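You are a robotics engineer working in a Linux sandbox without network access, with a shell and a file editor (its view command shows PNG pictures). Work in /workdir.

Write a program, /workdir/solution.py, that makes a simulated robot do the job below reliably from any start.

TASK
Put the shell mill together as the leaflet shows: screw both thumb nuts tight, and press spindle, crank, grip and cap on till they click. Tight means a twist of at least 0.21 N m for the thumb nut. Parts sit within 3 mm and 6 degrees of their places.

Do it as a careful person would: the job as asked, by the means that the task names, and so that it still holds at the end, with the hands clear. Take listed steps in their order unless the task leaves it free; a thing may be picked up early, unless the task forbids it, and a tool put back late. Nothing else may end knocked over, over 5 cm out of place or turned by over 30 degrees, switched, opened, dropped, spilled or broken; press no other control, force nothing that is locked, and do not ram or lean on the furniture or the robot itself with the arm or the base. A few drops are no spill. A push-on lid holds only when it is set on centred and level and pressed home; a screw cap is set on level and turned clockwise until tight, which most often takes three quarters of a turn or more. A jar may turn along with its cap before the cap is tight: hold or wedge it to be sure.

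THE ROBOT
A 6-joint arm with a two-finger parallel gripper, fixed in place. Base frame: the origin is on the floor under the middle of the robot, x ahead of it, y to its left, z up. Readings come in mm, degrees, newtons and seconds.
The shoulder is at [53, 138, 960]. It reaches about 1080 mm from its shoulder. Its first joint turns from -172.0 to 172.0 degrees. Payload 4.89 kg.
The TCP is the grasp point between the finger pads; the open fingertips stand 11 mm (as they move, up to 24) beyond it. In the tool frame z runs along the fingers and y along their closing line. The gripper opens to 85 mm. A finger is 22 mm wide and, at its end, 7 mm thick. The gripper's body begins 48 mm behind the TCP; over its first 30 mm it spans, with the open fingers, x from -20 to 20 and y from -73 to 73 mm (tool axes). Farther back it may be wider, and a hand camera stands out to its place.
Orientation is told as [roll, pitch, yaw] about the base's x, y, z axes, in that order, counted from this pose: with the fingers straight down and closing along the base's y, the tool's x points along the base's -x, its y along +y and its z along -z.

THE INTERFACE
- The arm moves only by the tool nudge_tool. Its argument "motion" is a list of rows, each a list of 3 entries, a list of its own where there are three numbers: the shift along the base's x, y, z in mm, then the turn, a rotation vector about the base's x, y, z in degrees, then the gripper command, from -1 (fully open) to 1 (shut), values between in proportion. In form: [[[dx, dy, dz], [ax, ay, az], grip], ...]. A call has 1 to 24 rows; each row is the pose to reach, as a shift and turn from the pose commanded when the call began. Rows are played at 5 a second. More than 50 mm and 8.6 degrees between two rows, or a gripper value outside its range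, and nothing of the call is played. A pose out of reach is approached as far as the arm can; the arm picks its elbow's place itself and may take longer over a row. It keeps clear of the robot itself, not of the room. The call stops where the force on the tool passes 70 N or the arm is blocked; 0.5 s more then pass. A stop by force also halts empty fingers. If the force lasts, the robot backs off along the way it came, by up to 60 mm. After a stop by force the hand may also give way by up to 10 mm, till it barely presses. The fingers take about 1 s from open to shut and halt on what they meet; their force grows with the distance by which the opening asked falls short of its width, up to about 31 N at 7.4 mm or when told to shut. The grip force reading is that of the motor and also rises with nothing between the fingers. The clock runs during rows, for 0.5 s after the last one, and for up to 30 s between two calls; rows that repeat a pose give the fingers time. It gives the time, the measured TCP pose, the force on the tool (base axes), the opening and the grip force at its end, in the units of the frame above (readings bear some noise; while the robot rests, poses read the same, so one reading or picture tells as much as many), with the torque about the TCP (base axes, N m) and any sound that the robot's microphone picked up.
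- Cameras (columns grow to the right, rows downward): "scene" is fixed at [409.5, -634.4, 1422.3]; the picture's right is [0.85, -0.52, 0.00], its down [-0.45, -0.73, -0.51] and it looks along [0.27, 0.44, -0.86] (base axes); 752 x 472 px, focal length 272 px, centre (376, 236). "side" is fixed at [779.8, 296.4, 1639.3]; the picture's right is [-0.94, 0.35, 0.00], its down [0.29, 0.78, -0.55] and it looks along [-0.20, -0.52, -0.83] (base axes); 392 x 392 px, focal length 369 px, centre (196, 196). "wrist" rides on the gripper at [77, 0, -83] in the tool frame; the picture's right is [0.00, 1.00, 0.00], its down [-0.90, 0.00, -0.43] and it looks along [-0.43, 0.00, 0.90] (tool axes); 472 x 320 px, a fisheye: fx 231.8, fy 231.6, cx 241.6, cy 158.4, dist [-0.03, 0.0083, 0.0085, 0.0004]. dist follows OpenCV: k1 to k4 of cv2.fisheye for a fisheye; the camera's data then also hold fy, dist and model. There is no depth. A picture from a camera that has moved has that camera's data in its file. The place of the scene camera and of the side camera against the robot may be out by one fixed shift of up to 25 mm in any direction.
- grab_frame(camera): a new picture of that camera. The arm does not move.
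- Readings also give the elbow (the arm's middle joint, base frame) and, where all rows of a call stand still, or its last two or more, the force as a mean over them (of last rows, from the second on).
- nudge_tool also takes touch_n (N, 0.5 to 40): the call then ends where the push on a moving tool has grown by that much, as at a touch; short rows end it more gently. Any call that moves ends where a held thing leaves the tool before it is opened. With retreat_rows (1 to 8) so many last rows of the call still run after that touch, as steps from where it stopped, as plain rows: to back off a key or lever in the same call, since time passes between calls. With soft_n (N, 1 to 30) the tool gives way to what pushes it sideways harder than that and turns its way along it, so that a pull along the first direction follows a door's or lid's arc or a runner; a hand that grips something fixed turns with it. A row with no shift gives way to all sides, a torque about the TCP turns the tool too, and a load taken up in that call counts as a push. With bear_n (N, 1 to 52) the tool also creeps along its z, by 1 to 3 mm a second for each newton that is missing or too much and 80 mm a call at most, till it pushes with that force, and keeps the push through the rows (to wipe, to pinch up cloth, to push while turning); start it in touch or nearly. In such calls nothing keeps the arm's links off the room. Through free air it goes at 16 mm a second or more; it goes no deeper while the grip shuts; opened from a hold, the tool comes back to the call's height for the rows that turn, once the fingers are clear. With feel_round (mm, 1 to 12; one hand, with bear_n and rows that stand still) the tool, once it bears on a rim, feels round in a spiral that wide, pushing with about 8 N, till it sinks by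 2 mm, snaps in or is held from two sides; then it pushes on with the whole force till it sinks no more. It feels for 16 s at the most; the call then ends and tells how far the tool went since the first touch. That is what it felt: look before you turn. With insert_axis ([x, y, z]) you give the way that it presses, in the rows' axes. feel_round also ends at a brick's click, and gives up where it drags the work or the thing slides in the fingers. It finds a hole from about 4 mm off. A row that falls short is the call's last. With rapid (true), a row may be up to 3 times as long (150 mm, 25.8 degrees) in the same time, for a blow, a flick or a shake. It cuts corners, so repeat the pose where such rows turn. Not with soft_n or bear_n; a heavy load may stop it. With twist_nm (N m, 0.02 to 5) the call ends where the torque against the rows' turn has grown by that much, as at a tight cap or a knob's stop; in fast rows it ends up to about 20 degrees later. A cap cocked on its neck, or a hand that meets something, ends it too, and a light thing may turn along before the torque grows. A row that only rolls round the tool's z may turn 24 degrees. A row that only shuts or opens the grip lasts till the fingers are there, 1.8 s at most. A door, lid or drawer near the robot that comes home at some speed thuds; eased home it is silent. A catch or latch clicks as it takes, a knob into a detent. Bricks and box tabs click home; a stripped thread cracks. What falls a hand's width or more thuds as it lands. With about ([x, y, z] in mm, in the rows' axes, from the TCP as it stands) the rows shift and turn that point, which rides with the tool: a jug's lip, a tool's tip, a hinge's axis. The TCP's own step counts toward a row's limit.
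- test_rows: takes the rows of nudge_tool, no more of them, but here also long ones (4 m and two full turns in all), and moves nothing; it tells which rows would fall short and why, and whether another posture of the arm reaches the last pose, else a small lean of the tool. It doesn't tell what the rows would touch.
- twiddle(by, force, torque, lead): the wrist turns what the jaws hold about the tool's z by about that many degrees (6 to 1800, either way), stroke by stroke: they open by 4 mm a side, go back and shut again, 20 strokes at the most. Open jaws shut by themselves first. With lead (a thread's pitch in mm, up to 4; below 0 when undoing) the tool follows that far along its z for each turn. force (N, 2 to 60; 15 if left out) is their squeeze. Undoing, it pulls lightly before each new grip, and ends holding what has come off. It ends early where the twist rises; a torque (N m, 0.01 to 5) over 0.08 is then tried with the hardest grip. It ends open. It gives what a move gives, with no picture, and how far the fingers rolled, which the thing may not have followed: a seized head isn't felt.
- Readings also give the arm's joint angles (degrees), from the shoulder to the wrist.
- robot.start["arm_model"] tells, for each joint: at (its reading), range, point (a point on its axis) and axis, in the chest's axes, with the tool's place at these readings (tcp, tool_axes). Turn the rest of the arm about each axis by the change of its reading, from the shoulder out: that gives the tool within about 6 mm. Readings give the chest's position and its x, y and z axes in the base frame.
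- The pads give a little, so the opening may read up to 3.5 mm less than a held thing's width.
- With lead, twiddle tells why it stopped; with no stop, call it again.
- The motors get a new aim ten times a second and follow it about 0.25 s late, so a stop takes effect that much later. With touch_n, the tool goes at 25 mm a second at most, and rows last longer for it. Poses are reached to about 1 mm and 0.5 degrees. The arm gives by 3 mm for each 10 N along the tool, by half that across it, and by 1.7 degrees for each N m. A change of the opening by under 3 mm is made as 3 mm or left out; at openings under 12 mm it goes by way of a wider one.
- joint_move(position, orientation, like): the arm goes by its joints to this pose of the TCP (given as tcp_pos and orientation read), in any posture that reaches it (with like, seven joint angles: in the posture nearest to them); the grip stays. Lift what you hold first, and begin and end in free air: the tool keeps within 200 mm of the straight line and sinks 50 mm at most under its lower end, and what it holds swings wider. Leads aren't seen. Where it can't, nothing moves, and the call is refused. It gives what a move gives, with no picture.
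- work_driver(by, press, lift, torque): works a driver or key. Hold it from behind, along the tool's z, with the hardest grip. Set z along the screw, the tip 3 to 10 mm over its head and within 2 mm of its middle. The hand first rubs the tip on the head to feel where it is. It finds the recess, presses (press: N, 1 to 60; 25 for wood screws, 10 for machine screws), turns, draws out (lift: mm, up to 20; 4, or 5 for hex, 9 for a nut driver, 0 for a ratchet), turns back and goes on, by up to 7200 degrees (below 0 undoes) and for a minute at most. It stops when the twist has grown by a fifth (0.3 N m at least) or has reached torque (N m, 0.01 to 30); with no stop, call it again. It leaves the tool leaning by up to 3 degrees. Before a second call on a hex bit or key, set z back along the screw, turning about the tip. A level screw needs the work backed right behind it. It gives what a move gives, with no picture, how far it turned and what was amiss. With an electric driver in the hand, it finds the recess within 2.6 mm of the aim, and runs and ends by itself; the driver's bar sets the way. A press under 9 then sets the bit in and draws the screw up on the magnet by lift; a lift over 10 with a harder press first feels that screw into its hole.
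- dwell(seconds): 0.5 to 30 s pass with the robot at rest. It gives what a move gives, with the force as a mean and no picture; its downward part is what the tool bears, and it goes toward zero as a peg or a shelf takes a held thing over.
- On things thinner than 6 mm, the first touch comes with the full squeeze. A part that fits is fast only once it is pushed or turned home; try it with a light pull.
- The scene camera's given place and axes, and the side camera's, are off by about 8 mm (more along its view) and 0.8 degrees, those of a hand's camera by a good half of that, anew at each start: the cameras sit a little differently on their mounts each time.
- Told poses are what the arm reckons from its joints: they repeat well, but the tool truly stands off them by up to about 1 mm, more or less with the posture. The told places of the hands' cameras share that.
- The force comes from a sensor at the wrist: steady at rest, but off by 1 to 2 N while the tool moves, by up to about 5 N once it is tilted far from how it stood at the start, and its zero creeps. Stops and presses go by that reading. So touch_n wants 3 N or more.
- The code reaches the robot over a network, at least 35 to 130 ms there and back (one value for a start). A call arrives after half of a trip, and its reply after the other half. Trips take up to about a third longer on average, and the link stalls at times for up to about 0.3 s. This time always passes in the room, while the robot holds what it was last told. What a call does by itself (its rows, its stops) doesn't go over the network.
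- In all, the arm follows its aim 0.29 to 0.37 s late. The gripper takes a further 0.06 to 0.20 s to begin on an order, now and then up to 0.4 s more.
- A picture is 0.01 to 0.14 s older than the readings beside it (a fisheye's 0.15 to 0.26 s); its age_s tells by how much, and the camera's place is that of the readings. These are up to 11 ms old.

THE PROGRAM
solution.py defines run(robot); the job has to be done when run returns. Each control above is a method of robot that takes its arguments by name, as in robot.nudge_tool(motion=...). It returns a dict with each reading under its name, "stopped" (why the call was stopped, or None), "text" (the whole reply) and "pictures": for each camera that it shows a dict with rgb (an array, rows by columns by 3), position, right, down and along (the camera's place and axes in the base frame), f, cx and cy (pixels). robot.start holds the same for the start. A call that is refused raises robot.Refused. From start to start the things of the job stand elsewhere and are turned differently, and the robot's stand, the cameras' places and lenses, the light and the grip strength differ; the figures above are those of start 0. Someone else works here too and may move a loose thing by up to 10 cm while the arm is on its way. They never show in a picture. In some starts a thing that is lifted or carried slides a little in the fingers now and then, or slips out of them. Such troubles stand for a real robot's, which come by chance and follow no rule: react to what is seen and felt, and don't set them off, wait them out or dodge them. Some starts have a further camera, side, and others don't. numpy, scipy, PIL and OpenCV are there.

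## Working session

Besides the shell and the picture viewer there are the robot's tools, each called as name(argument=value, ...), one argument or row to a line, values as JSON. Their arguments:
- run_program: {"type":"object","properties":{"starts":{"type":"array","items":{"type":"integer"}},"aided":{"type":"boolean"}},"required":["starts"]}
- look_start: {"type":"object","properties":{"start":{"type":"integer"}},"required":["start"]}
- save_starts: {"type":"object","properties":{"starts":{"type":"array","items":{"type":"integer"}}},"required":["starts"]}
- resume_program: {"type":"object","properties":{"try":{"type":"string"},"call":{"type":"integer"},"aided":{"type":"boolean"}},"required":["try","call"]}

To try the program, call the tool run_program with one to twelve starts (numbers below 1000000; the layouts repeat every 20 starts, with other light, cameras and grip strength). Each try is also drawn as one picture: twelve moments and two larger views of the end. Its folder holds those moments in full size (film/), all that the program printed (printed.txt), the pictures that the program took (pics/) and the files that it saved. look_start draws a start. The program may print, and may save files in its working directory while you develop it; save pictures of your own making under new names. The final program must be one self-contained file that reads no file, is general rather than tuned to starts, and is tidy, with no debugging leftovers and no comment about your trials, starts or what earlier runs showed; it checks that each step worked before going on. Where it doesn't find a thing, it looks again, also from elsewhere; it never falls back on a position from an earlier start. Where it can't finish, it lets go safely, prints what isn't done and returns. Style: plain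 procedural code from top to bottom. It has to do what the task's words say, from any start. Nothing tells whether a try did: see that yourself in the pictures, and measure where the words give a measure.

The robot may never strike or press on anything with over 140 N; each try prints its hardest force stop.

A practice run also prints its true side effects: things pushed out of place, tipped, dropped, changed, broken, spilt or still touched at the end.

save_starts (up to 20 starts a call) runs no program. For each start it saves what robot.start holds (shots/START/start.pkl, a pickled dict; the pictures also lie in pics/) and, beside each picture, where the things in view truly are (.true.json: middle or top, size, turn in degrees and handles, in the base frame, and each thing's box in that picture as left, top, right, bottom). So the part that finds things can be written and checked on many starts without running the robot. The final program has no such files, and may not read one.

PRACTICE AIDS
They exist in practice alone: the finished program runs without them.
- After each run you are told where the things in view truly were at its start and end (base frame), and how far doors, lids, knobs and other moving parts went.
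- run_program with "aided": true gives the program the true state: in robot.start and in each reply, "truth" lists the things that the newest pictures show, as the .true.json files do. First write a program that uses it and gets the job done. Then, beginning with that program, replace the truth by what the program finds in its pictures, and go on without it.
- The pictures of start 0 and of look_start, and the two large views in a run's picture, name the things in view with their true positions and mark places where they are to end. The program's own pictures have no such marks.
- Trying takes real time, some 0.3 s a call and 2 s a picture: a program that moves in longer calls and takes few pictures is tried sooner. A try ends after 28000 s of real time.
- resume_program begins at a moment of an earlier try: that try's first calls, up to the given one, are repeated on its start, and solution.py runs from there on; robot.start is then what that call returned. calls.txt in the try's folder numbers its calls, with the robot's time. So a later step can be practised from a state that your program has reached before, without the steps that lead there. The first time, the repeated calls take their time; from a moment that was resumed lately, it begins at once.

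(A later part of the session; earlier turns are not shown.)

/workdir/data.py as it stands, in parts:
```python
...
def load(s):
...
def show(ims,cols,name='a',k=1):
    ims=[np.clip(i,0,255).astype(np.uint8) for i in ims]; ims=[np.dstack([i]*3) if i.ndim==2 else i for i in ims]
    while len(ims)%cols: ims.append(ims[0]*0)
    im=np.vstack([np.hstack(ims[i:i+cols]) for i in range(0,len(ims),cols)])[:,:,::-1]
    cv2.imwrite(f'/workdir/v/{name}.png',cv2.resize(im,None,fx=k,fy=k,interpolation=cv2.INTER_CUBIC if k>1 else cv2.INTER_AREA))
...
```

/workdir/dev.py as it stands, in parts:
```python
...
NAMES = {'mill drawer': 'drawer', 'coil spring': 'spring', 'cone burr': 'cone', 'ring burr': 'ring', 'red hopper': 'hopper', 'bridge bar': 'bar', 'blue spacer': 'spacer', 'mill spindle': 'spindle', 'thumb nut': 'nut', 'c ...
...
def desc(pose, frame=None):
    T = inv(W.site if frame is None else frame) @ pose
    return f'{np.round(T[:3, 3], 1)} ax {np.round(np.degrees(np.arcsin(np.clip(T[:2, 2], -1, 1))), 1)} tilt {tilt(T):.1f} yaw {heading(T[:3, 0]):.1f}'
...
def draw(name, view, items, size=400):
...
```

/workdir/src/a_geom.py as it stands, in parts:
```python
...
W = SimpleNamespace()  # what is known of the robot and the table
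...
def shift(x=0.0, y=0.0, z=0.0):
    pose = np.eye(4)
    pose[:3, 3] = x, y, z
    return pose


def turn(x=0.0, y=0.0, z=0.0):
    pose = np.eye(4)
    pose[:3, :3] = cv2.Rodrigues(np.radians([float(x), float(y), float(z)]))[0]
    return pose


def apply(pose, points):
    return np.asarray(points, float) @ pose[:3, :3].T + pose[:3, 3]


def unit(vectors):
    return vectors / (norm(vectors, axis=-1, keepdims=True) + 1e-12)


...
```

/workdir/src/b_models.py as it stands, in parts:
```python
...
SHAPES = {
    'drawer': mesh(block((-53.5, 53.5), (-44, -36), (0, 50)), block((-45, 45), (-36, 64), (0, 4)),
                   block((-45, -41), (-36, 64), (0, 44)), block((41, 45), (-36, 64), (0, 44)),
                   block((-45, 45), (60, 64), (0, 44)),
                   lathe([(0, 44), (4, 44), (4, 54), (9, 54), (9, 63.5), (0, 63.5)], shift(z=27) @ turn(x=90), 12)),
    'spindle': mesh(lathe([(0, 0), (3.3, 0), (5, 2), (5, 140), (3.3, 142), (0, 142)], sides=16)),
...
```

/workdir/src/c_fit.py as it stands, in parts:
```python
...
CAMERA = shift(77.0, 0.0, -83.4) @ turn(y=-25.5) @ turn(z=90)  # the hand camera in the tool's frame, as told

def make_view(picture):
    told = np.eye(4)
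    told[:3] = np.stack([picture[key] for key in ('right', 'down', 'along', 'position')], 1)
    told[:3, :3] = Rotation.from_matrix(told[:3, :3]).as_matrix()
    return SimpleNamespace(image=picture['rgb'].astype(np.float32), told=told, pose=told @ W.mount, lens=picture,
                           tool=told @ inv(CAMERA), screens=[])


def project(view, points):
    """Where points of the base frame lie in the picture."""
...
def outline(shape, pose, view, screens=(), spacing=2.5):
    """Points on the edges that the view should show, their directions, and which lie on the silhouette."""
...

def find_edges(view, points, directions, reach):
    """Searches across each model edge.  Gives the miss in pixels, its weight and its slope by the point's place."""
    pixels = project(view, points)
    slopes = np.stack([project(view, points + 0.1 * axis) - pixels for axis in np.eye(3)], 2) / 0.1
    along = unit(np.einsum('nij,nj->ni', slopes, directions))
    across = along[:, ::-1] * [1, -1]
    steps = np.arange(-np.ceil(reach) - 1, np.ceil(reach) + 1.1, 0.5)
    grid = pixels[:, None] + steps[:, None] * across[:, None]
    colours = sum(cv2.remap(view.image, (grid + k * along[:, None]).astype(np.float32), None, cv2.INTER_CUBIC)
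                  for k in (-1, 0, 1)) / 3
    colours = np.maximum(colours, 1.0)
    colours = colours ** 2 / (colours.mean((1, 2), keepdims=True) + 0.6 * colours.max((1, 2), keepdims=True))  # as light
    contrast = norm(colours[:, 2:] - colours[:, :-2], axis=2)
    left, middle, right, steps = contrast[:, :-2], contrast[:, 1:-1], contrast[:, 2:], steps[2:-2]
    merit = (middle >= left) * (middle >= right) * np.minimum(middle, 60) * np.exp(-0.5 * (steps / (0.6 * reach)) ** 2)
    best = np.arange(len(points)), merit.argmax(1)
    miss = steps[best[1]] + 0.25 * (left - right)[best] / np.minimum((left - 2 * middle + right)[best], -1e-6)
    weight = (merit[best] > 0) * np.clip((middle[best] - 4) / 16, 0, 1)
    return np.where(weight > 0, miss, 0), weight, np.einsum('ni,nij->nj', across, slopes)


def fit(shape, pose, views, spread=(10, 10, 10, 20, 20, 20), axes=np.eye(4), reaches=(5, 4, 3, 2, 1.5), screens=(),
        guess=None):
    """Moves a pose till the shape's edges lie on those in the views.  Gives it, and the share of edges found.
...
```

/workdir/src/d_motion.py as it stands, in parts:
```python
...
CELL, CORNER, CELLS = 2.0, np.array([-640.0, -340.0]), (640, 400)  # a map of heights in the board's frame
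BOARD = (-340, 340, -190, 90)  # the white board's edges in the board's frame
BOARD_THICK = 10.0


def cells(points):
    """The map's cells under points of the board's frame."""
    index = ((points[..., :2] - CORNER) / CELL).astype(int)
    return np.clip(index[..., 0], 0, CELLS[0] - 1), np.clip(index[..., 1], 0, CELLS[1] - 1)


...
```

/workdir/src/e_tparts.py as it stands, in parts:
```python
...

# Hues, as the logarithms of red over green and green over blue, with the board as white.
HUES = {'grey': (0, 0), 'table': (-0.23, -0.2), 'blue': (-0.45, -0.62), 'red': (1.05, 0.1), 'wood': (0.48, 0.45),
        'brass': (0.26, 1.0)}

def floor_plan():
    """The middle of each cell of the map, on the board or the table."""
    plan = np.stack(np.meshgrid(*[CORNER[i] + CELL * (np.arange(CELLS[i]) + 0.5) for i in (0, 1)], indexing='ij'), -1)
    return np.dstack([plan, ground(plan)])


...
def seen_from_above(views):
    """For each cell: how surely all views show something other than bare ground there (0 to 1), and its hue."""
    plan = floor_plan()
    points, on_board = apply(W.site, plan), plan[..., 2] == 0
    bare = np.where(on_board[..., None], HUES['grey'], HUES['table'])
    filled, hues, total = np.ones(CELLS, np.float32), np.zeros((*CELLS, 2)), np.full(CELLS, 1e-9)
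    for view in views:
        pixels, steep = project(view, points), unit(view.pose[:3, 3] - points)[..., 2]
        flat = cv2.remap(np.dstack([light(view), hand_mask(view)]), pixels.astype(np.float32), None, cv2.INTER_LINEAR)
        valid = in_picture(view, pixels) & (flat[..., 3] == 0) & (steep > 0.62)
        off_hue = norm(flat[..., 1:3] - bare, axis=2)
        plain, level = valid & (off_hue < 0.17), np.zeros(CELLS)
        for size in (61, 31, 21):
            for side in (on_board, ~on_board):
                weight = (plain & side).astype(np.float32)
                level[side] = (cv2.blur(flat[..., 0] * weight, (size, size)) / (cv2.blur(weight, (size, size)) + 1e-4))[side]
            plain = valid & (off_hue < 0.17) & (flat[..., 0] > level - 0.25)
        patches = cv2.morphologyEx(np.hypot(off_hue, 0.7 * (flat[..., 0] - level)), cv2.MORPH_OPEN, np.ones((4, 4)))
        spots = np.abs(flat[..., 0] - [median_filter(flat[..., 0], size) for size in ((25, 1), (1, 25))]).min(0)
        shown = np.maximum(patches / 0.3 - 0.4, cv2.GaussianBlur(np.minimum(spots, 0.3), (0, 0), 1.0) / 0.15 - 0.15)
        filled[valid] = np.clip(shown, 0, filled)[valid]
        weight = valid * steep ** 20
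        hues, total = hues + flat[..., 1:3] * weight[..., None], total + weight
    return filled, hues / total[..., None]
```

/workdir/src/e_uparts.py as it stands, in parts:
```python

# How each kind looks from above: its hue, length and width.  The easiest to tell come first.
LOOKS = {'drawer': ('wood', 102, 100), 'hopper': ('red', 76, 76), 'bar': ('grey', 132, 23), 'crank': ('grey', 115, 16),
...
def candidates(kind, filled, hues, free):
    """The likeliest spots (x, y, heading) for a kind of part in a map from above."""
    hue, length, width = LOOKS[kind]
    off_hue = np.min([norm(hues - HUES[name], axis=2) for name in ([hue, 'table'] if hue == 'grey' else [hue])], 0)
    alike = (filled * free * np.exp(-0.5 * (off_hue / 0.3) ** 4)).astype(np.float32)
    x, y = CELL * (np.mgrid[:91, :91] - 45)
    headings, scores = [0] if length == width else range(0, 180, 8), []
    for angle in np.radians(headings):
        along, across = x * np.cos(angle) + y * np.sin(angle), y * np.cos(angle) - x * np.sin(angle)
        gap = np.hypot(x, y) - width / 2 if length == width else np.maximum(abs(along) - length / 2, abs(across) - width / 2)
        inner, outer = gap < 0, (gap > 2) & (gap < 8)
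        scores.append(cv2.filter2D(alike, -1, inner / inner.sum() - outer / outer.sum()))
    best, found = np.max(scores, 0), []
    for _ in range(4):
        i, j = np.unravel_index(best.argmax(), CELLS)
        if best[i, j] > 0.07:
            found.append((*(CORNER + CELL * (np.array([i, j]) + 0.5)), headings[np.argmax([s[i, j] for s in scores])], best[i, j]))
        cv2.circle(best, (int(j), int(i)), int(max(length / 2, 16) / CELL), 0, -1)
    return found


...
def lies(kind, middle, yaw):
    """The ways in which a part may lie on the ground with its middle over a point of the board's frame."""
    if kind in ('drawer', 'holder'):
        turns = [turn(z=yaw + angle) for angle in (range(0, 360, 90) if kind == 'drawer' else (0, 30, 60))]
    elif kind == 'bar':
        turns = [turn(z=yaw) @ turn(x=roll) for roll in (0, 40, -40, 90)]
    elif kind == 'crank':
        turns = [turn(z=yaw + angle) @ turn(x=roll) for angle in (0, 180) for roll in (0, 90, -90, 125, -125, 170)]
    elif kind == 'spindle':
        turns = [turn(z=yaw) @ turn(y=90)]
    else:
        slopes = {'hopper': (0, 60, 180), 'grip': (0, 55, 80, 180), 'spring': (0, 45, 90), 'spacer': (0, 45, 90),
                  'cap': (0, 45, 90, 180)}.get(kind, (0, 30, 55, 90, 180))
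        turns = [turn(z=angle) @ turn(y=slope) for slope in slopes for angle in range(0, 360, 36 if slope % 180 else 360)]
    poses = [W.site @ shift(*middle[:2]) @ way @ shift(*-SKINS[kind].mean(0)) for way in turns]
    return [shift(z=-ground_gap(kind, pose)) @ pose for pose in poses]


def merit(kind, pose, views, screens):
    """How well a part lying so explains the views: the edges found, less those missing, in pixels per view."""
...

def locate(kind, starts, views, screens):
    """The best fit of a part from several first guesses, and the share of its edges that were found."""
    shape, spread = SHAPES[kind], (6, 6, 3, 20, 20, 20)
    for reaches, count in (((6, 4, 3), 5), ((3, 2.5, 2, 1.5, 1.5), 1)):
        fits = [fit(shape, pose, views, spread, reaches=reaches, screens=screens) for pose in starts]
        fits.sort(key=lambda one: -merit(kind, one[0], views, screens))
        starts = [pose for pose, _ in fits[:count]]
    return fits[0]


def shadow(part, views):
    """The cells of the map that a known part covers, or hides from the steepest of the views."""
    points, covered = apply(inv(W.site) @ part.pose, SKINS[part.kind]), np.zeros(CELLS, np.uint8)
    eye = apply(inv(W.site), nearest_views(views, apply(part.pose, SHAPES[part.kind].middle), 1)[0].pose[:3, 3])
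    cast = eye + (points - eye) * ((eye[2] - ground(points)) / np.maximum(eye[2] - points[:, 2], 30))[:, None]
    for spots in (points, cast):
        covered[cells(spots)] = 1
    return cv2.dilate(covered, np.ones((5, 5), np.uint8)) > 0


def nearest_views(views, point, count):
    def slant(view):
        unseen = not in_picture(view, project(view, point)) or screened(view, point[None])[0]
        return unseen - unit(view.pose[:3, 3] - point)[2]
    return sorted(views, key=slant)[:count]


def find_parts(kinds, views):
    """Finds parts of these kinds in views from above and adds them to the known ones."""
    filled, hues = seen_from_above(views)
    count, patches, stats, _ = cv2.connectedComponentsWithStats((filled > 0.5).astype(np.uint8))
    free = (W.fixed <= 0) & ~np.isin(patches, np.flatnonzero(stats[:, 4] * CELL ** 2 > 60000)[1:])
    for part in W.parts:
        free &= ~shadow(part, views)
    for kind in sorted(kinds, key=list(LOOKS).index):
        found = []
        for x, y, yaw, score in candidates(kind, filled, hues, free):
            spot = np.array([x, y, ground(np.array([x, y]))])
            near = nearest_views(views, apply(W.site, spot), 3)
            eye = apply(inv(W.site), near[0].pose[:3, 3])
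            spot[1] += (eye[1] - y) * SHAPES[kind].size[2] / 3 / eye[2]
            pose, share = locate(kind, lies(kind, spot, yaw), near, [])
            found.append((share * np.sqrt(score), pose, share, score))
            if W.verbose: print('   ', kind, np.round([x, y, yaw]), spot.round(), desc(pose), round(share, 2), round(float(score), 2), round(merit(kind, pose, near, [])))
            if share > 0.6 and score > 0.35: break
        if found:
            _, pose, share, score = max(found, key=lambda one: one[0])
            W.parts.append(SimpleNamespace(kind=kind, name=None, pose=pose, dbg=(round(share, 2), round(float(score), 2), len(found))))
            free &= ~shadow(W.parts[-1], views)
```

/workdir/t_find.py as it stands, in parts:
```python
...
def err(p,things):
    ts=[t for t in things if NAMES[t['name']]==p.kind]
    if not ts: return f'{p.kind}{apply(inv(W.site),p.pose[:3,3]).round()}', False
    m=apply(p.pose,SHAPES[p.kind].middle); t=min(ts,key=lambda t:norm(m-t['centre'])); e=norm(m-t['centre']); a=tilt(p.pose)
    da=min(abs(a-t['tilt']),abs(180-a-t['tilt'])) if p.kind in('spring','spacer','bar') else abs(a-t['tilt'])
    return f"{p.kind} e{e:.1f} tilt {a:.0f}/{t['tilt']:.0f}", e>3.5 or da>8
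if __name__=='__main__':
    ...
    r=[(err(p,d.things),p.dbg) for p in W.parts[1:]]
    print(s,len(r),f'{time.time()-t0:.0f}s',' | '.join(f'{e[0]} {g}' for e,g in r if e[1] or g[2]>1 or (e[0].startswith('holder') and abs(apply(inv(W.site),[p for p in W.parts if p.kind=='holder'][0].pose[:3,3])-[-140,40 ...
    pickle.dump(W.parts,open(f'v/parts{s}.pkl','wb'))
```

```bash
cd /workdir; python3 - <<'E'
s=open('/workdir/src/e_uparts.py').read()
a=s.index("# How each kind looks"); b=s.index("    x, y = CELL * (np.mgrid")
s=s[:a]+'''# How each kind looks from above: its hue (None for steel), length and width.  The easiest to tell come first.
LOOKS = {'drawer': ((0.41, 0.32), 102, 100), 'hopper': ((1.1, 0.14), 78, 78), 'bar': (None, 132, 23),
         'crank': (None, 115, 16), 'nut': ((0.24, 0.9), 27, 27), 'holder': ((0.26, 0.38), 38, 38),
         'grip': ((0.46, 0.53), 31, 31), 'spacer': ((-0.34, -0.59), 21, 21), 'cap': ((0.93, 0.02), 20, 20),
         'ring': (None, 49, 49), 'cone': (None, 30, 30), 'spring': (None, 16, 16), 'spindle': (None, 142, 11)}


def candidates(kind, filled, hues, free):
    """The likeliest spots (x, y, heading, score) for a kind of part in a map from above."""
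    hue, length, width = LOOKS[kind]
    hue, palest = (np.array(hue), 0.5) if hue else (TABLE_HUE, -0.3)
    off_hue = norm(hues - np.clip(hues @ hue / (hue @ hue), palest, 1.3)[..., None] * hue, axis=2)
    alike = (filled * free * np.exp(-0.5 * (off_hue / 0.16) ** 2)).astype(np.float32)
'''+s[b:]
a=s.index("def locate"); b=s.index("def shadow")
s=s[:a]+'''def slide(kind, pose, views, screens):
    """Shifts a pose to where its outline lies best on edges of the views; gives how well, and the new pose."""
    middle = apply(pose, SHAPES[kind].middle)
    pixel = np.mean([norm(view.pose[:3, 3] - middle) / view.lens['f'] for view in views])
    offsets = pixel * np.array(list(product(np.arange(-12, 13, 1.5), np.arange(-12, 13, 1.5), (-5, -2.5, 0, 2.5))))
    scores = -0.5 * (offsets[:, 2] / pixel) ** 2 / 6
    for view in views:
        points, directions, outer = outline(SHAPES[kind], pose, view, screens, 2.0)
        every = len(points) // 60 + 1
        if len(points) > 3:
            pixels, slopes, (x, y) = across_edges(view, points[::every], directions[::every])
            grid = pixels[:, None] + offsets @ np.swapaxes(slopes, 1, 2)
            tensors = cv2.remap(view.edges, grid.astype(np.float32), None, cv2.INTER_LINEAR)
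            found = np.maximum(np.einsum('nmk,nk->nm', tensors, np.stack([x * x - y * y, 2 * x * y], 1)), 0)
            scores = scores + 2 * every * np.where(outer[::every], 1, 0.6) @ (found - 0.25) / len(views)
    return scores.max(), shift(*offsets[scores.argmax()]) @ pose


def locate(kind, starts, views, screens):
    """The best fit of a part from several first guesses: its merit, its pose and the share of its edges found."""
    fits = [slide(kind, pose, views, screens) for pose in starts]
    for count, reaches in ((8, (4, 3, 2.5)), (3, (3, 2.5, 2, 1.5, 1.5))):
        starts = [one[1] for one in sorted(fits, key=lambda one: -one[0])[:count]]
        fits = [fit(SHAPES[kind], pose, views, (6, 6, 3, 20, 20, 20), reaches=reaches, screens=screens) for pose in starts]
        fits = [(merit(kind, pose, views, screens), pose, share) for pose, share in fits]
    return max(fits, key=lambda one: one[0])


'''+s[b:]
a=s.index("            pose, share = locate(")
s=s[:a]+'''            value, pose, share = locate(kind, lies(kind, spot, yaw), near, [])
            found.append((value * np.sqrt(score), pose, share, score))
            if W.verbose: print('   ', kind, np.round([x, y, yaw]), spot.round(), desc(pose), round(share, 2), round(float(score), 2), round(value))
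        if found:
            _, pose, share, score = max(found, key=lambda one: one[0])
            W.parts.append(SimpleNamespace(kind=kind, name=None, pose=pose, dbg=(round(share, 2), round(float(score), 2), len(found))))
            free &= ~shadow(W.parts[-1], views)
'''
s=s.replace("if best[i, j] > 0.07:","if best[i, j] > max(0.05, 0.3 * found[0][3] if found else 0):")
s=s.replace("int(max(length / 2, 16) / CELL)","int(max(0.7 * length, 20) / CELL)")
s=s.replace("""    count, patches, stats, _ = cv2.connectedComponentsWithStats((filled > 0.5).astype(np.uint8))
    free = (W.fixed <= 0) & ~np.isin(patches, np.flatnonzero(stats[:, 4] * CELL ** 2 > 60000)[1:])
""","""    patches = cv2.connectedComponents(cv2.morphologyEx((filled > 0.5).astype(np.uint8), cv2.MORPH_OPEN, np.ones((9, 9))))[1]
    beyond = np.isin(patches, np.setdiff1d(np.r_[patches[0], patches[-1], patches[:, 0], patches[:, -1]], 0))
    free = (W.fixed <= 0) & (cv2.dilate(beyond.astype(np.uint8), np.ones((11, 11))) == 0)
""")
open('/workdir/src/e_uparts.py','w').write(s)

s=open('/workdir/src/e_tparts.py').read()
a=s.index("# Hues, as"); b=s.index("def floor_plan")
s=s[:a]+"""# A hue is the logarithms of red over green and of green over blue, with the board as white.
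TABLE_HUE = np.array([-0.23, -0.2])


"""+s[b:]
s=s.replace("np.where(on_board[..., None], HUES['grey'], HUES['table'])","np.where(on_board[..., None], 0, TABLE_HUE)")
open('/workdir/src/e_tparts.py','w').write(s)

s=open('/workdir/src/c_fit.py').read()
s=s.replace('''def find_edges(view, points, directions, reach):
    """Searches across each model edge.  Gives the miss in pixels, its weight and its slope by the point's place."""
    pixels = project(view, points)
    slopes = np.stack([project(view, points + 0.1 * axis) - pixels for axis in np.eye(3)], 2) / 0.1
    along = unit(np.einsum('nij,nj->ni', slopes, directions))
    across = along[:, ::-1] * [1, -1]
''','''def across_edges(view, points, directions):
    """For points on edges: their pixels, how those move with the points, and the way across each edge (x, y)."""
    pixels, *moved = project(view, points + 0.1 * np.eye(4, 3, -1)[:, None])
    slopes = (np.stack(moved, 2) - pixels[..., None]) / 0.1
    return pixels, slopes, (unit(np.einsum('nij,nj->ni', slopes, directions))[:, ::-1] * [1, -1]).T


def find_edges(view, points, directions, reach):
    """Searches across each model edge.  Gives the miss in pixels, its weight and its slope by the point's place."""
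    pixels, slopes, (x, y) = across_edges(view, points, directions)
    across, along = np.stack([x, y], 1), np.stack([-y, x], 1)
''')
s=s.replace('''def make_view(picture):
''','''def edge_field(image):
    """For each pixel: how plain an edge runs there (0 to 1), as a vector at twice the angle of its normal."""
    x, y = [cv2.Sobel(image, -1, *order, scale=0.125) for order in ((1, 0), (0, 1))]
    field = np.dstack([np.sum(x * x - y * y, 2), np.sum(2 * x * y, 2)])
    strength = np.sqrt(norm(field, axis=2))
    level = 0.75 * cv2.dilate(strength, np.ones((3, 3))) + 0.25 * strength
    plain = np.clip((strength - 2) / 10, 0, 1) * (strength / (level + 1e-6)) ** 2
    return (unit(field) * plain[..., None]).astype(np.float32)


def make_view(picture):
''')
s=s.replace('''    return SimpleNamespace(image=picture['rgb'].astype(np.float32), told=told, pose=told @ W.mount, lens=picture,
                           tool=told @ inv(CAMERA), screens=[])''','''    image = picture['rgb'].astype(np.float32)
    return SimpleNamespace(image=image, edges=edge_field(image), told=told, pose=told @ W.mount, lens=picture,
                           tool=told @ inv(CAMERA), screens=[])''')
open('/workdir/src/c_fit.py','w').write(s)
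s=open('/workdir/t_find.py').read().replace("if e[1] or g[2]>1 or","if e[1] or")
open('/workdir/t_find.py','w').write(s)
E
cat > both.sh <<'E'
#!/bin/bash
# both.sh script arg : runs layouts 0-9 and 10-19 in parallel
export OMP_NUM_THREADS=1 OPENBLAS_NUM_THREADS=1
python3 "$@" $(seq 0 9) > /tmp/a.txt 2>&1 & python3 "$@" $(seq 10 19) > /tmp/b.txt 2>&1; wait; cat /tmp/a.txt /tmp/b.txt | sed 's/  */ /g'
E
chmod +x both.sh; ./both.sh t_find.py 0
```

```text
0 13 13s drawer e17.9 tilt 9/0 ((0.4), 0.62, 1)
1 13 16s spring e3.8 tilt 84/0 ((0.7), 0.92, 4)
2 13 16s 
3 13 15s crank e34.3 tilt 82/90 ((0.48), 0.72, 3) | nut e2.3 tilt 176/0 ((0.62), 0.81, 3) | spring e3.1 tilt 87/0 ((0.81), 0.61, 4)
4 13 15s nut e1.3 tilt 10/0 ((0.78), 0.69, 3)
5 13 19s spring e0.3 tilt 25/0 ((0.71), 0.52, 4)
6 13 16s crank e480.2 tilt 146/108 ((0.54), 0.26, 3) | spring e2.5 tilt 11/0 ((0.74), 0.82, 4)
7 13 18s nut e2.5 tilt 8/0 ((0.77), 0.69, 3) | nut e2.3 tilt 17/0 ((0.74), 0.65, 2) | spring e326.4 tilt 59/0 ((0.74), 0.52, 4)
8 13 14s spring e1.9 tilt 69/0 ((0.83), 0.74, 4)
9 13 15s spring e1.2 tilt 13/0 ((0.7), 0.43, 4)
10 13 12s 
11 13 14s nut e1.2 tilt 9/0 ((0.78), 0.74, 2) | spring e2.3 tilt 79/0 ((0.73), 0.89, 4)
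12 13 15s spring e1.4 tilt 15/0 ((0.73), 0.88, 4)
13 13 15s spring e5.1 tilt 24/0 ((0.77), 0.55, 4)
14 13 13s 
15 13 12s spring e3.2 tilt 92/0 ((0.79), 0.76, 4)
16 13 12s 
17 13 16s nut e1.4 tilt 9/0 ((0.83), 0.87, 2) | spring e7.9 tilt 57/0 ((0.65), 0.54, 4)
18 13 20s nut e2.3 tilt 37/90 ((0.63), 0.48, 3) | spring e2.2 tilt 12/0 ((0.71), 0.89, 3)
19 13 16s nut e1.6 tilt 8/0 ((0.76), 0.7, 2) | spring e2.0 tilt 99/0 ((0.66), 0.62, 4)
```

```bash
cd /workdir; export OMP_NUM_THREADS=1 OPENBLAS_NUM_THREADS=1; (V=1 python3 t_find.py 0 0 3 > /tmp/a.txt 2>&1 & V=1 python3 t_find.py 0 6 7 > /tmp/b.txt 2>&1; wait); cat /tmp/a.txt /tmp/b.txt | sed 's/  */ /g' | grep -E "^ (drawer|crank|spring)|^[0-9]" | cut -c1-130
cat > t_show.py <<'E'
from data import *
ims=[]
for a in sys.argv[1:]:
    s,k=a.split(':'); d=load(int(s)); parts=pickle.load(open(f'v/parts{s}.pkl','rb')); t=[t for t in d.things if NAMES[t['name']]==k][0]
    p=[p for p in parts if p.kind==k][0]; pose=p.pose
    if norm(apply(pose,SHAPES[k].middle)-t['centre'])>50: pose=shift(*t['centre'])@shift(*-SHAPES[k].middle)
    for v in nearest_views(d.survey[:7],np.array(t['centre'],float),3): ims.append(draw(None,v,[(SHAPES[k],pose)],220)[:,:,::-1])
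show(ims,6)
E
python3 t_show.py 0:drawer 3:crank 6:crank 7:spring
```

```text
 drawer [-345. -125. 32.] [-345. -121. -10.] [-339.7 -130.4 -7.7] ax [-8.8 -2.4] tilt 9.1 yaw -63.8 0.4 0.62 2
 crank [ 147. -133. 48.] [ 147. -130. 0.] [ 111.9 -163.9 11.7] ax [ 48.5 -41.5] tilt 90.6 yaw 48.5 0.76 0.73 118
 crank [-335. 109. 136.] [-335. 104. -10.] [-384.8 137.2 15.7] ax [31.5 22.3] tilt 139.7 yaw -49.4 0.25 0.23 -22
 spring [-133. -163. 0.] [-133. -162. 0.] [-134.6 -164.3 -1.2] ax [1.9 2. ] tilt 2.8 yaw 5.2 0.69 0.77 23
 spring [-373. 113. 0.] [-373. 111. -10.] [-377.2 123.4 -4.3] ax [-19. 56.2] tilt 63.2 yaw 106.4 0.64 0.39 8
 spring [455. 71. 0.] [455. 69. -10.] [471.8 71.5 -10.3] ax [-3.2 -3.7] tilt 4.9 yaw 1.3 0.57 0.34 7
 spring [-283. -77. 0.] [-283. -77. 0.] [-291.6 -79. 0.4] ax [54.4 17.2] tilt 59.9 yaw 34.4 0.57 0.33 5
0 13 16s drawer e17.9 tilt 9/0 ((0.4), 0.62, 1)
 drawer [-367. -65. 168.] [-367. -64. -10.] [-362.9 -76.1 -2.2] ax [-6.3 0.2] tilt 6.3 yaw -8.0 0.71 0.67 132
 crank [ 223. -119. 0.] [ 223. -117. 0.] [ 263.7 -114.4 11. ] ax [ 4.3 80.6] tilt 81.6 yaw 175.3 0.48 0.72 17
 crank [ 37. 103. 0.] [ 37. 98. -10.] [-22.2 87.6 24.3] ax [ 0.2 -64.3] tilt 115.7 yaw 3.7 0.57 0.22 21
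 crank [ 301. -137. 160.] [ 301. -134. 0.] [ 236.5 -110.7 11.3] ax [-13.9 -51.3] tilt 125.3 yaw -19.1 0.41 0.22 5
 spring [ 271. -131. 0.] [ 271. -130. 0.] [ 276.1 -126.5 7.8] ax [-82.4 7.5] tilt 88.6 yaw 109.7 0.63 0.63 19
 spring [ 5. -205. 0.] [ 5. -203. -10.] [ 11.6 -198.7 -3.1] ax [-80.8 -8.8] tilt 87.4 yaw 159.2 0.81 0.61 20
 spring [ 181. -123. 0.] [ 181. -122. 0.] [ 175.4 -118.1 9. ] ax [-63.8 10.1] tilt 66.1 yaw 167.0 0.61 0.53 14
 spring [455. 69. 0.] [455. 67. -10.] [450.1 77.5 3.7] ax [-16.3 -56. ] tilt 118.9 yaw 75.7 0.67 0.35 13
3 13 15s crank e34.3 tilt 82/90 ((0.48), 0.72, 3) | nut e2.3 tilt 176/0 ((0.62), 0.81, 3) | spring e3.1 tilt 87/0 ((0.81), 0.61, 4
 drawer [-253. -89. 0.] [-253. -86. 0.] [-260.7 -102.8 -0.4] ax [ 0.8 -0. ] tilt 0.8 yaw 0.0 0.74 0.78 210
 crank [ 199. -187. 160.] [ 199. -182. 0.] [ 237.3 -194.5 -0.6] ax [2.4 1.6] tilt 2.9 yaw 157.4 0.43 0.73 9
 crank [-383. -109. 136.] [-383. -107. -10.] [-427.4 -78.1 7.8] ax [46.7 43.3] tilt 88.9 yaw -46.7 0.28 0.28 -18
 crank [-149. 163. 0.] [-149. 156. -10.] [-80.4 160.1 13.1] ax [-8. 32.5] tilt 146.3 yaw -170.0 0.54 0.26 30
 spring [-363. -117. 0.] [-363. -116. -10.] [-379.1 -102. -1.4] ax [ 48.4 -41.6] tilt 89.9 yaw 46.3 0.62 0.93 9
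 spring [-133. -171. 0.] [-133. -169. 0.] [-135.3 -171.3 -1.5] ax [-5.1 9.7] tilt 10.9 yaw 3.7 0.74 0.82 22
 spring [ -57. -243. 0.] [ -57. -240. -10.] [ -52.6 -243.4 -6. ] ax [ 74.2 -10.4] tilt 78.2 yaw -31.2 0.58 0.65 7
 spring [ 155. -171. 0.] [ 155. -169. 0.] [ 145.7 -178.7 9.1] ax [45.5 43.4] tilt 81.9 yaw 53.2 0.63 0.54 14
6 13 15s crank e480.2 tilt 146/108 ((0.54), 0.26, 3) | spring e2.5 tilt 11/0 ((0.74), 0.82, 4)
 drawer [-349. -123. 32.] [-349. -119. -10.] [-337.1 -118.1 -0.1] ax [0.8 0.1] tilt 0.8 yaw 115.4 0.73 0.61 179
 crank [ 177. -121. 168.] [ 177. -119. 0.] [ 217.3 -140.2 11.9] ax [14.6 75.3] tilt 88.3 yaw 165.3 0.75 0.68 104
 crank [635. -63. 88.] [635. -62. -10.] [664.6 -13.2 9.2] ax [-44.7 -3. ] tilt 135.2 yaw -88.7 0.05 0.3 -21
 crank [-299. 37. 0.] [-299. 34. 0.] [-258.5 39.4 5.2] ax [ 2. 25.5] tilt 154.5 yaw 177.2 0.37 0.29 -1
 crank [-151. -195. 80.] [-151. -190. -10.] [-122.3 -151.8 20.2] ax [-55.2 9.8] tilt 123.0 yaw -97.5 0.26 0.23 -25
 spring [-245. -243. 0.] [-245. -240. -10.] [-249.2 -236.6 -6.5] ax [ -0.9 -58.9] tilt 58.9 yaw -83.7 0.57 0.54 6
 spring [-161. -169. 0.] [-161. -167. 0.] [-168. -139.8 7. ] ax [ 15.5 -62.7] tilt 68.1 yaw -78.6 0.58 0.53 8
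 spring [-155. -243. 0.] [-155. -240. -10.] [-143.7 -220.8 -3.6] ax [ 0.2 -58.6] tilt 58.7 yaw -68.0 0.54 0.53 9
 spring [-329. -243. 0.] [-329. -240. -10.] [-320.8 -233.5 -1.6] ax [ -0.2 -59.2] tilt 59.2 yaw -100.7 0.74 0.52 15
7 13 12s nut e2.5 tilt 8/0 ((0.77), 0.69, 3) | nut e2.3 tilt 17/0 ((0.74), 0.65, 2) | spring e326.4 tilt 59/0 ((0.74), 0.52, 4)
```

View /workdir/v/a.png

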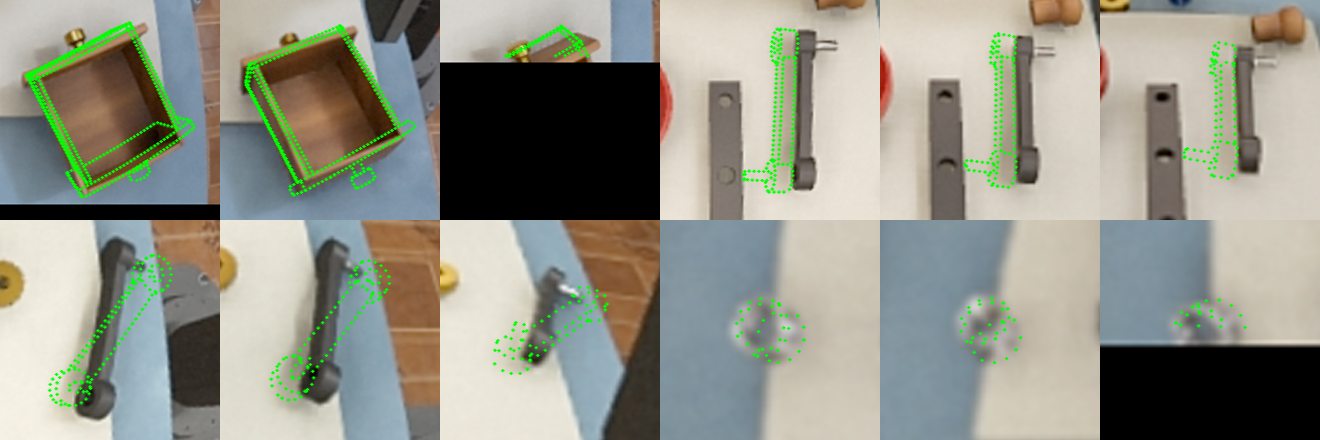

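```bash
cd /workdir; python3 - <<'E'
s=open('/workdir/src/e_uparts.py').read()
a=s.index("    if kind in ('drawer', 'holder'):"); b=s.index("    else:\n        slopes")
s=s[:a]+'''    if kind in ('drawer', 'holder'):
        turns = [turn(z=yaw + side + angle) for side in range(0, 360, 90) for angle in (-15, -10, -5, 0, 5, 10, 15)]
    elif kind in ('bar', 'crank', 'spindle'):
        rolls = {'bar': (0, 40, 90), 'crank': (0, 90, -90, 120, -120, 170), 'spindle': (0,)}[kind]
        turns = [turn(z=yaw + end + angle) @ turn(x=roll) @ turn(y=90 * (kind == 'spindle'))
                 for end in (0, 180) for angle in (-7, -3.5, 0, 3.5, 7) for roll in rolls]
'''+s[b:]
s=s.replace("range(0, 180, 8)","range(0, 180, 5)")
s=s.replace('''    for spots in (points, cast):
        covered[cells(spots)] = 1
''','''    cv2.fillConvexPoly(covered, cv2.convexHull(np.stack(cells(np.vstack([points, cast]))[::-1], 1).astype(np.int32)), 1)
''')
s=s.replace("    free = (W.fixed <= 0) & (cv2","    free = (W.fixed <= 0) & (floor_plan()[..., 1] > TABLE_FRONT) & (cv2")
s=s.replace("for side in range(0, 360, 90) for angle in (-15, -10, -5, 0, 5, 10, 15)]","for side in range(0, 360, 90) for angle in (-15, -10, -5, 0, 5, 10, 15)]")
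s=s.replace("    if kind in ('drawer', 'holder'):","    if kind == 'holder':\n        turns = [turn(z=angle) for angle in range(0, 90, 15)]\n    elif kind == 'drawer':")
open('/workdir/src/e_uparts.py','w').write(s)
s=open('/workdir/src/d_motion.py').read()
s=s.replace("BOARD_THICK = 10.0\n","BOARD_THICK, TABLE_FRONT = 10.0, -232.0\n")
open('/workdir/src/d_motion.py','w').write(s)
s=open('/workdir/t_find.py').read().replace("e>3.5 or da>8","e>4.5 or (da>8 and p.kind not in ('spring','nut'))")
open('/workdir/t_find.py','w').write(s)
E
./both.sh t_find.py 1; ./both.sh t_find.py 0
```

```text
0 13 16s 
1 13 16s 
2 13 19s spring e418.0 tilt 46/0 ((0.05), 0.7, 4)
3 13 17s 
4 13 19s hopper e23.1 tilt 53/0 ((0.4), 0.06, 3) | nut e133.7 tilt 54/0 ((0.61), 0.19, 4)
5 13 21s 
6 13 18s 
7 13 14s 
8 13 19s spring e7.7 tilt 32/0 ((0.69), 0.76, 4)
9 13 17s crank e3.1 tilt 11/0 ((0.72), 0.87, 1)
10 13 19s drawer e637.2 tilt 1/6 ((0.2), 0.07, 4) | crank e331.5 tilt 116/94 ((0.49), 0.17, 4)
11 13 15s 
12 13 15s 
13 13 24s spring e4.7 tilt 55/0 ((0.72), 0.54, 4)
14 13 17s 
15 13 15s 
16 13 18s 
17 13 15s cap e2.2 tilt 102/86 ((0.79), 0.76, 1)
18 13 18s spring e4.9 tilt 92/0 ((0.71), 0.69, 3)
19 13 19s drawer e733.5 tilt 32/0 ((0.21), 0.08, 4) | grip e667.7 tilt 175/80 ((0.5), 0.23, 2) | cone e616.9 tilt 89/0 ((0.63), 0.18, 4)
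0 13 15s holder[-41. -97. 3.] ((0.41), 0.41, 2)
1 13 16s holder[-322. -163. -1.] ((0.49), 0.26, 4)
2 13 16s holder[-183. -157. 2.] ((0.46), 0.23, 2) | cone e279.2 tilt 65/0 ((0.64), 0.51, 4) | spring e978.6 tilt 9/0 ((0.22), 0.65, 4)
3 13 15s crank e3.1 tilt 80/90 ((0.68), 0.73, 2) | holder[ 303. -154. 5.] ((0.56), 0.37, 4) | grip e577.9 tilt 51/81 ((0.56), 0.11, 3) | ring e363.3 tilt 59/0 ((0.69), 0.18, 2) | spring e521.4 tilt 119/0 ((0.67), 0.35, 4)
4 13 17s holder[ -7. -204. 5.] ((0.56), 0.44, 3)
5 13 18s 
6 13 18s crank e12.9 tilt 20/108 ((0.57), 0.73, 3) | holder[ -20. -161. 6.] ((0.41), 0.2, 3) | cone e348.9 tilt 75/0 ((0.55), 0.21, 4)
7 13 21s holder[ 317. -194. 8.] ((0.45), 0.48, 4) | grip e673.7 tilt 63/57 ((0.56), 0.1, 4) | cone e667.2 tilt 86/0 ((0.5), 0.28, 4) | spring e981.1 tilt 52/0 ((0.16), 0.38, 4)
8 13 15s holder[ -62. -137. 0.] ((0.52), 0.24, 2) | ring e280.6 tilt 53/0 ((0.37), 0.2, 2) | spring e483.0 tilt 66/0 ((0.67), 0.37, 4)
9 13 14s holder[ -65. -202. 4.] ((0.52), 0.53, 3)
10 13 15s holder[142. -44. -4.] ((0.51), 0.54, 3) | grip e414.2 tilt 174/80 ((0.53), 0.19, 4) | cone e123.1 tilt 11/0 ((0.38), 0.41, 1) | spring e748.4 tilt 56/0 ((0.71), 0.31, 4)
11 13 13s holder[ 326. -175. -4.] ((0.42), 0.58, 3) | grip e396.8 tilt 176/78 ((0.56), 0.08, 3) | cone e113.0 tilt 113/0 ((0.62), 0.42, 3) | spring e312.6 tilt 62/0 ((0.63), 0.26, 4)
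12 13 13s holder[256. -6. -1.] ((0.47), 0.56, 2) | grip e521.6 tilt 82/80 ((0.58), 0.09, 3) | ring e87.9 tilt 92/0 ((0.34), 0.15, 2)
13 13 12s holder[-322. 60. 3.] ((0.59), 0.2, 4)
14 13 15s holder[410. 21. -17.] ((0.42), 0.45, 2) | grip e595.2 tilt 176/80 ((0.6), 0.12, 1) | cone e343.2 tilt 52/0 ((0.49), 0.49, 4) | spring e690.7 tilt 42/0 ((0.26), 0.38, 4)
15 13 14s holder[-127. -199. 4.] ((0.47), 0.33, 3)
16 13 17s holder[-163. -206. 4.] ((0.52), 0.31, 3) | cone e237.7 tilt 65/26 ((0.46), 0.53, 1)
17 13 19s holder[ -84. -209. 2.] ((0.45), 0.36, 3) | spring e7.9 tilt 57/0 ((0.65), 0.54, 4)
18 13 16s holder[-322. 52. 2.] ((0.57), 0.38, 2) | cone e622.4 tilt 66/0 ((0.68), 0.2, 2)
19 13 19s holder[356. -25. -3.] ((0.48), 0.37, 4)
```

```bash
cd /workdir; python3 - <<'E'
s=open('/workdir/src/e_uparts.py').read()
a=s.index("    patches = cv2.connectedComponents"); b=s.index("    for part in W.parts:\n        free &=")
s=s[:a]+"    free = (W.fixed <= 0) & (floor_plan()[..., 1] > TABLE_FRONT) & seen\n"+s[b:]
s=s.replace("    filled, hues = seen_from_above(views)","    filled, hues, seen = seen_from_above(views)")
s=s.replace("np.vstack([points, cast]))","np.vstack([points, cast[points[:, 2] < 60]]))")
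s=s.replace("    x, y = CELL * (np.mgrid[:91, :91] - 45)\n","""    too_wide = cv2.morphologyEx((alike > 0.3).astype(np.uint8), cv2.MORPH_OPEN, np.ones((width // 2 + 12,) * 2))
    alike[cv2.dilate(too_wide, np.ones((15, 15))) > 0] = 0.5
    x, y = CELL * (np.mgrid[:91, :91] - 45)
""")
open('/workdir/src/e_uparts.py','w').write(s)
s=open('/workdir/src/e_tparts.py').read()
s=s.replace("    return filled, hues / total[..., None]","    return filled, hues / total[..., None], total > 1e-3").replace("(0 to 1), and its hue.","(0 to 1), its hue, and\n    whether it was seen at all.")
open('/workdir/src/e_tparts.py','w').write(s)
E
./both.sh t_find.py 0 | grep -v "s $"; echo; ./both.sh t_find.py 1 | grep -v "s $"
```

```text
3 13 19s crank e3.1 tilt 80/90 ((0.68), 0.73, 4)
6 13 20s crank e403.5 tilt 123/108 ((0.66), 0.33, 4)
7 13 21s spring e79.6 tilt 56/0 ((0.51), 0.63, 4)
8 13 21s crank e378.4 tilt 128/93 ((0.72), 0.72, 4)
9 13 19s ring e743.6 tilt 97/0 ((0.55), 0.4, 4) | spring e281.1 tilt 100/0 ((0.67), 0.67, 4)
13 13 22s spring e224.3 tilt 126/0 ((0.65), 0.6, 4)
15 13 25s spring e349.3 tilt 52/0 ((0.8), 0.52, 4)
16 13 22s spring e311.2 tilt 51/90 ((0.73), 0.72, 4)
17 13 23s spring e7.9 tilt 57/0 ((0.65), 0.54, 4)
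18 13 21s crank e515.9 tilt 92/90 ((0.55), 0.71, 4)

2 13 16s spring e168.3 tilt 55/0 ((0.76), 0.61, 4)
4 13 16s crank e465.1 tilt 128/90 ((0.63), 0.72, 4) | nut e486.4 tilt 89/0 ((0.54), 0.33, 4) | spring e310.5 tilt 123/0 ((0.75), 0.56, 4)
7 13 17s spring e77.6 tilt 57/0 ((0.67), 0.67, 4)
8 13 17s crank e455.7 tilt 128/93 ((0.7), 0.79, 4) | spring e7.7 tilt 32/0 ((0.69), 0.76, 4)
9 13 19s crank e3.1 tilt 11/0 ((0.72), 0.87, 4)
10 13 17s crank e349.3 tilt 57/94 ((0.62), 0.7, 4) | spring e470.4 tilt 54/0 ((0.75), 0.72, 4)
13 13 16s spring e248.5 tilt 68/0 ((0.69), 0.61, 4)
17 13 16s cap e2.2 tilt 102/86 ((0.79), 0.76, 1) | spring e895.4 tilt 94/0 ((0.74), 0.49, 4)
18 13 18s crank e338.6 tilt 86/90 ((0.52), 0.77, 4) | spring e4.9 tilt 92/0 ((0.71), 0.69, 4)
```

```bash
cd /workdir; python3 - <<'E'
s=open('/workdir/src/e_uparts.py').read()
s=s.replace("""    free = (W.fixed <= 0) & (floor_plan()[..., 1] > TABLE_FRONT) & seen
    for part in W.parts:
        free &= ~shadow(part, views)
""","""    free = (W.fixed <= 0) & (floor_plan()[..., 1] > TABLE_FRONT) & seen
    free = cv2.erode(free.astype(np.uint8), np.ones((9, 9))) > 0
    for part in W.parts:
        filled[shadow(part, views)] = 0
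""").replace("            free &= ~shadow(W.parts[-1], views)","            filled[shadow(W.parts[-1], views)] = 0")
s=s.replace("(filled * free * np.exp","(filled * np.exp").replace("best, found = np.max(scores, 0), []","best, found = np.max(scores, 0) * free, []")
s=s.replace("""    too_wide = cv2.morphologyEx((alike > 0.3).astype(np.uint8), cv2.MORPH_OPEN, np.ones((width // 2 + 12,) * 2))
    alike[cv2.dilate(too_wide, np.ones((15, 15))) > 0] = 0.5
""","""    too_wide = cv2.morphologyEx((filled > 0.5).astype(np.uint8), cv2.MORPH_OPEN, np.ones((width // 2 + 25,) * 2))
    free = free & (cv2.dilate(too_wide, np.ones((11, 11))) == 0)
""")
open('/workdir/src/e_uparts.py','w').write(s)
E
./both.sh t_find.py 0 | grep -v "s $"; echo; ./both.sh t_find.py 1 | grep -v "s $"
```

```text
3 13 20s crank e3.1 tilt 80/90 ((0.68), 0.73, 4)
6 13 20s crank e12.9 tilt 20/108 ((0.57), 0.73, 4)
7 13 30s spring e736.3 tilt 63/0 ((0.73), 0.48, 4)
13 13 18s spring e5.1 tilt 24/0 ((0.77), 0.55, 4)
17 13 30s spring e7.9 tilt 57/0 ((0.65), 0.54, 4)
19 13 23s spring e649.4 tilt 65/0 ((0.75), 0.49, 4)

4 13 19s nut e486.4 tilt 89/0 ((0.54), 0.33, 4)
8 13 17s spring e7.7 tilt 32/0 ((0.69), 0.76, 4)
9 13 16s crank e3.1 tilt 11/0 ((0.72), 0.87, 2)
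13 13 21s spring e4.7 tilt 55/0 ((0.72), 0.54, 4)
17 13 18s cap e2.2 tilt 102/86 ((0.79), 0.76, 1) | spring e190.6 tilt 60/0 ((0.62), 0.42, 4)
18 13 17s spring e4.9 tilt 92/0 ((0.71), 0.69, 4)
```

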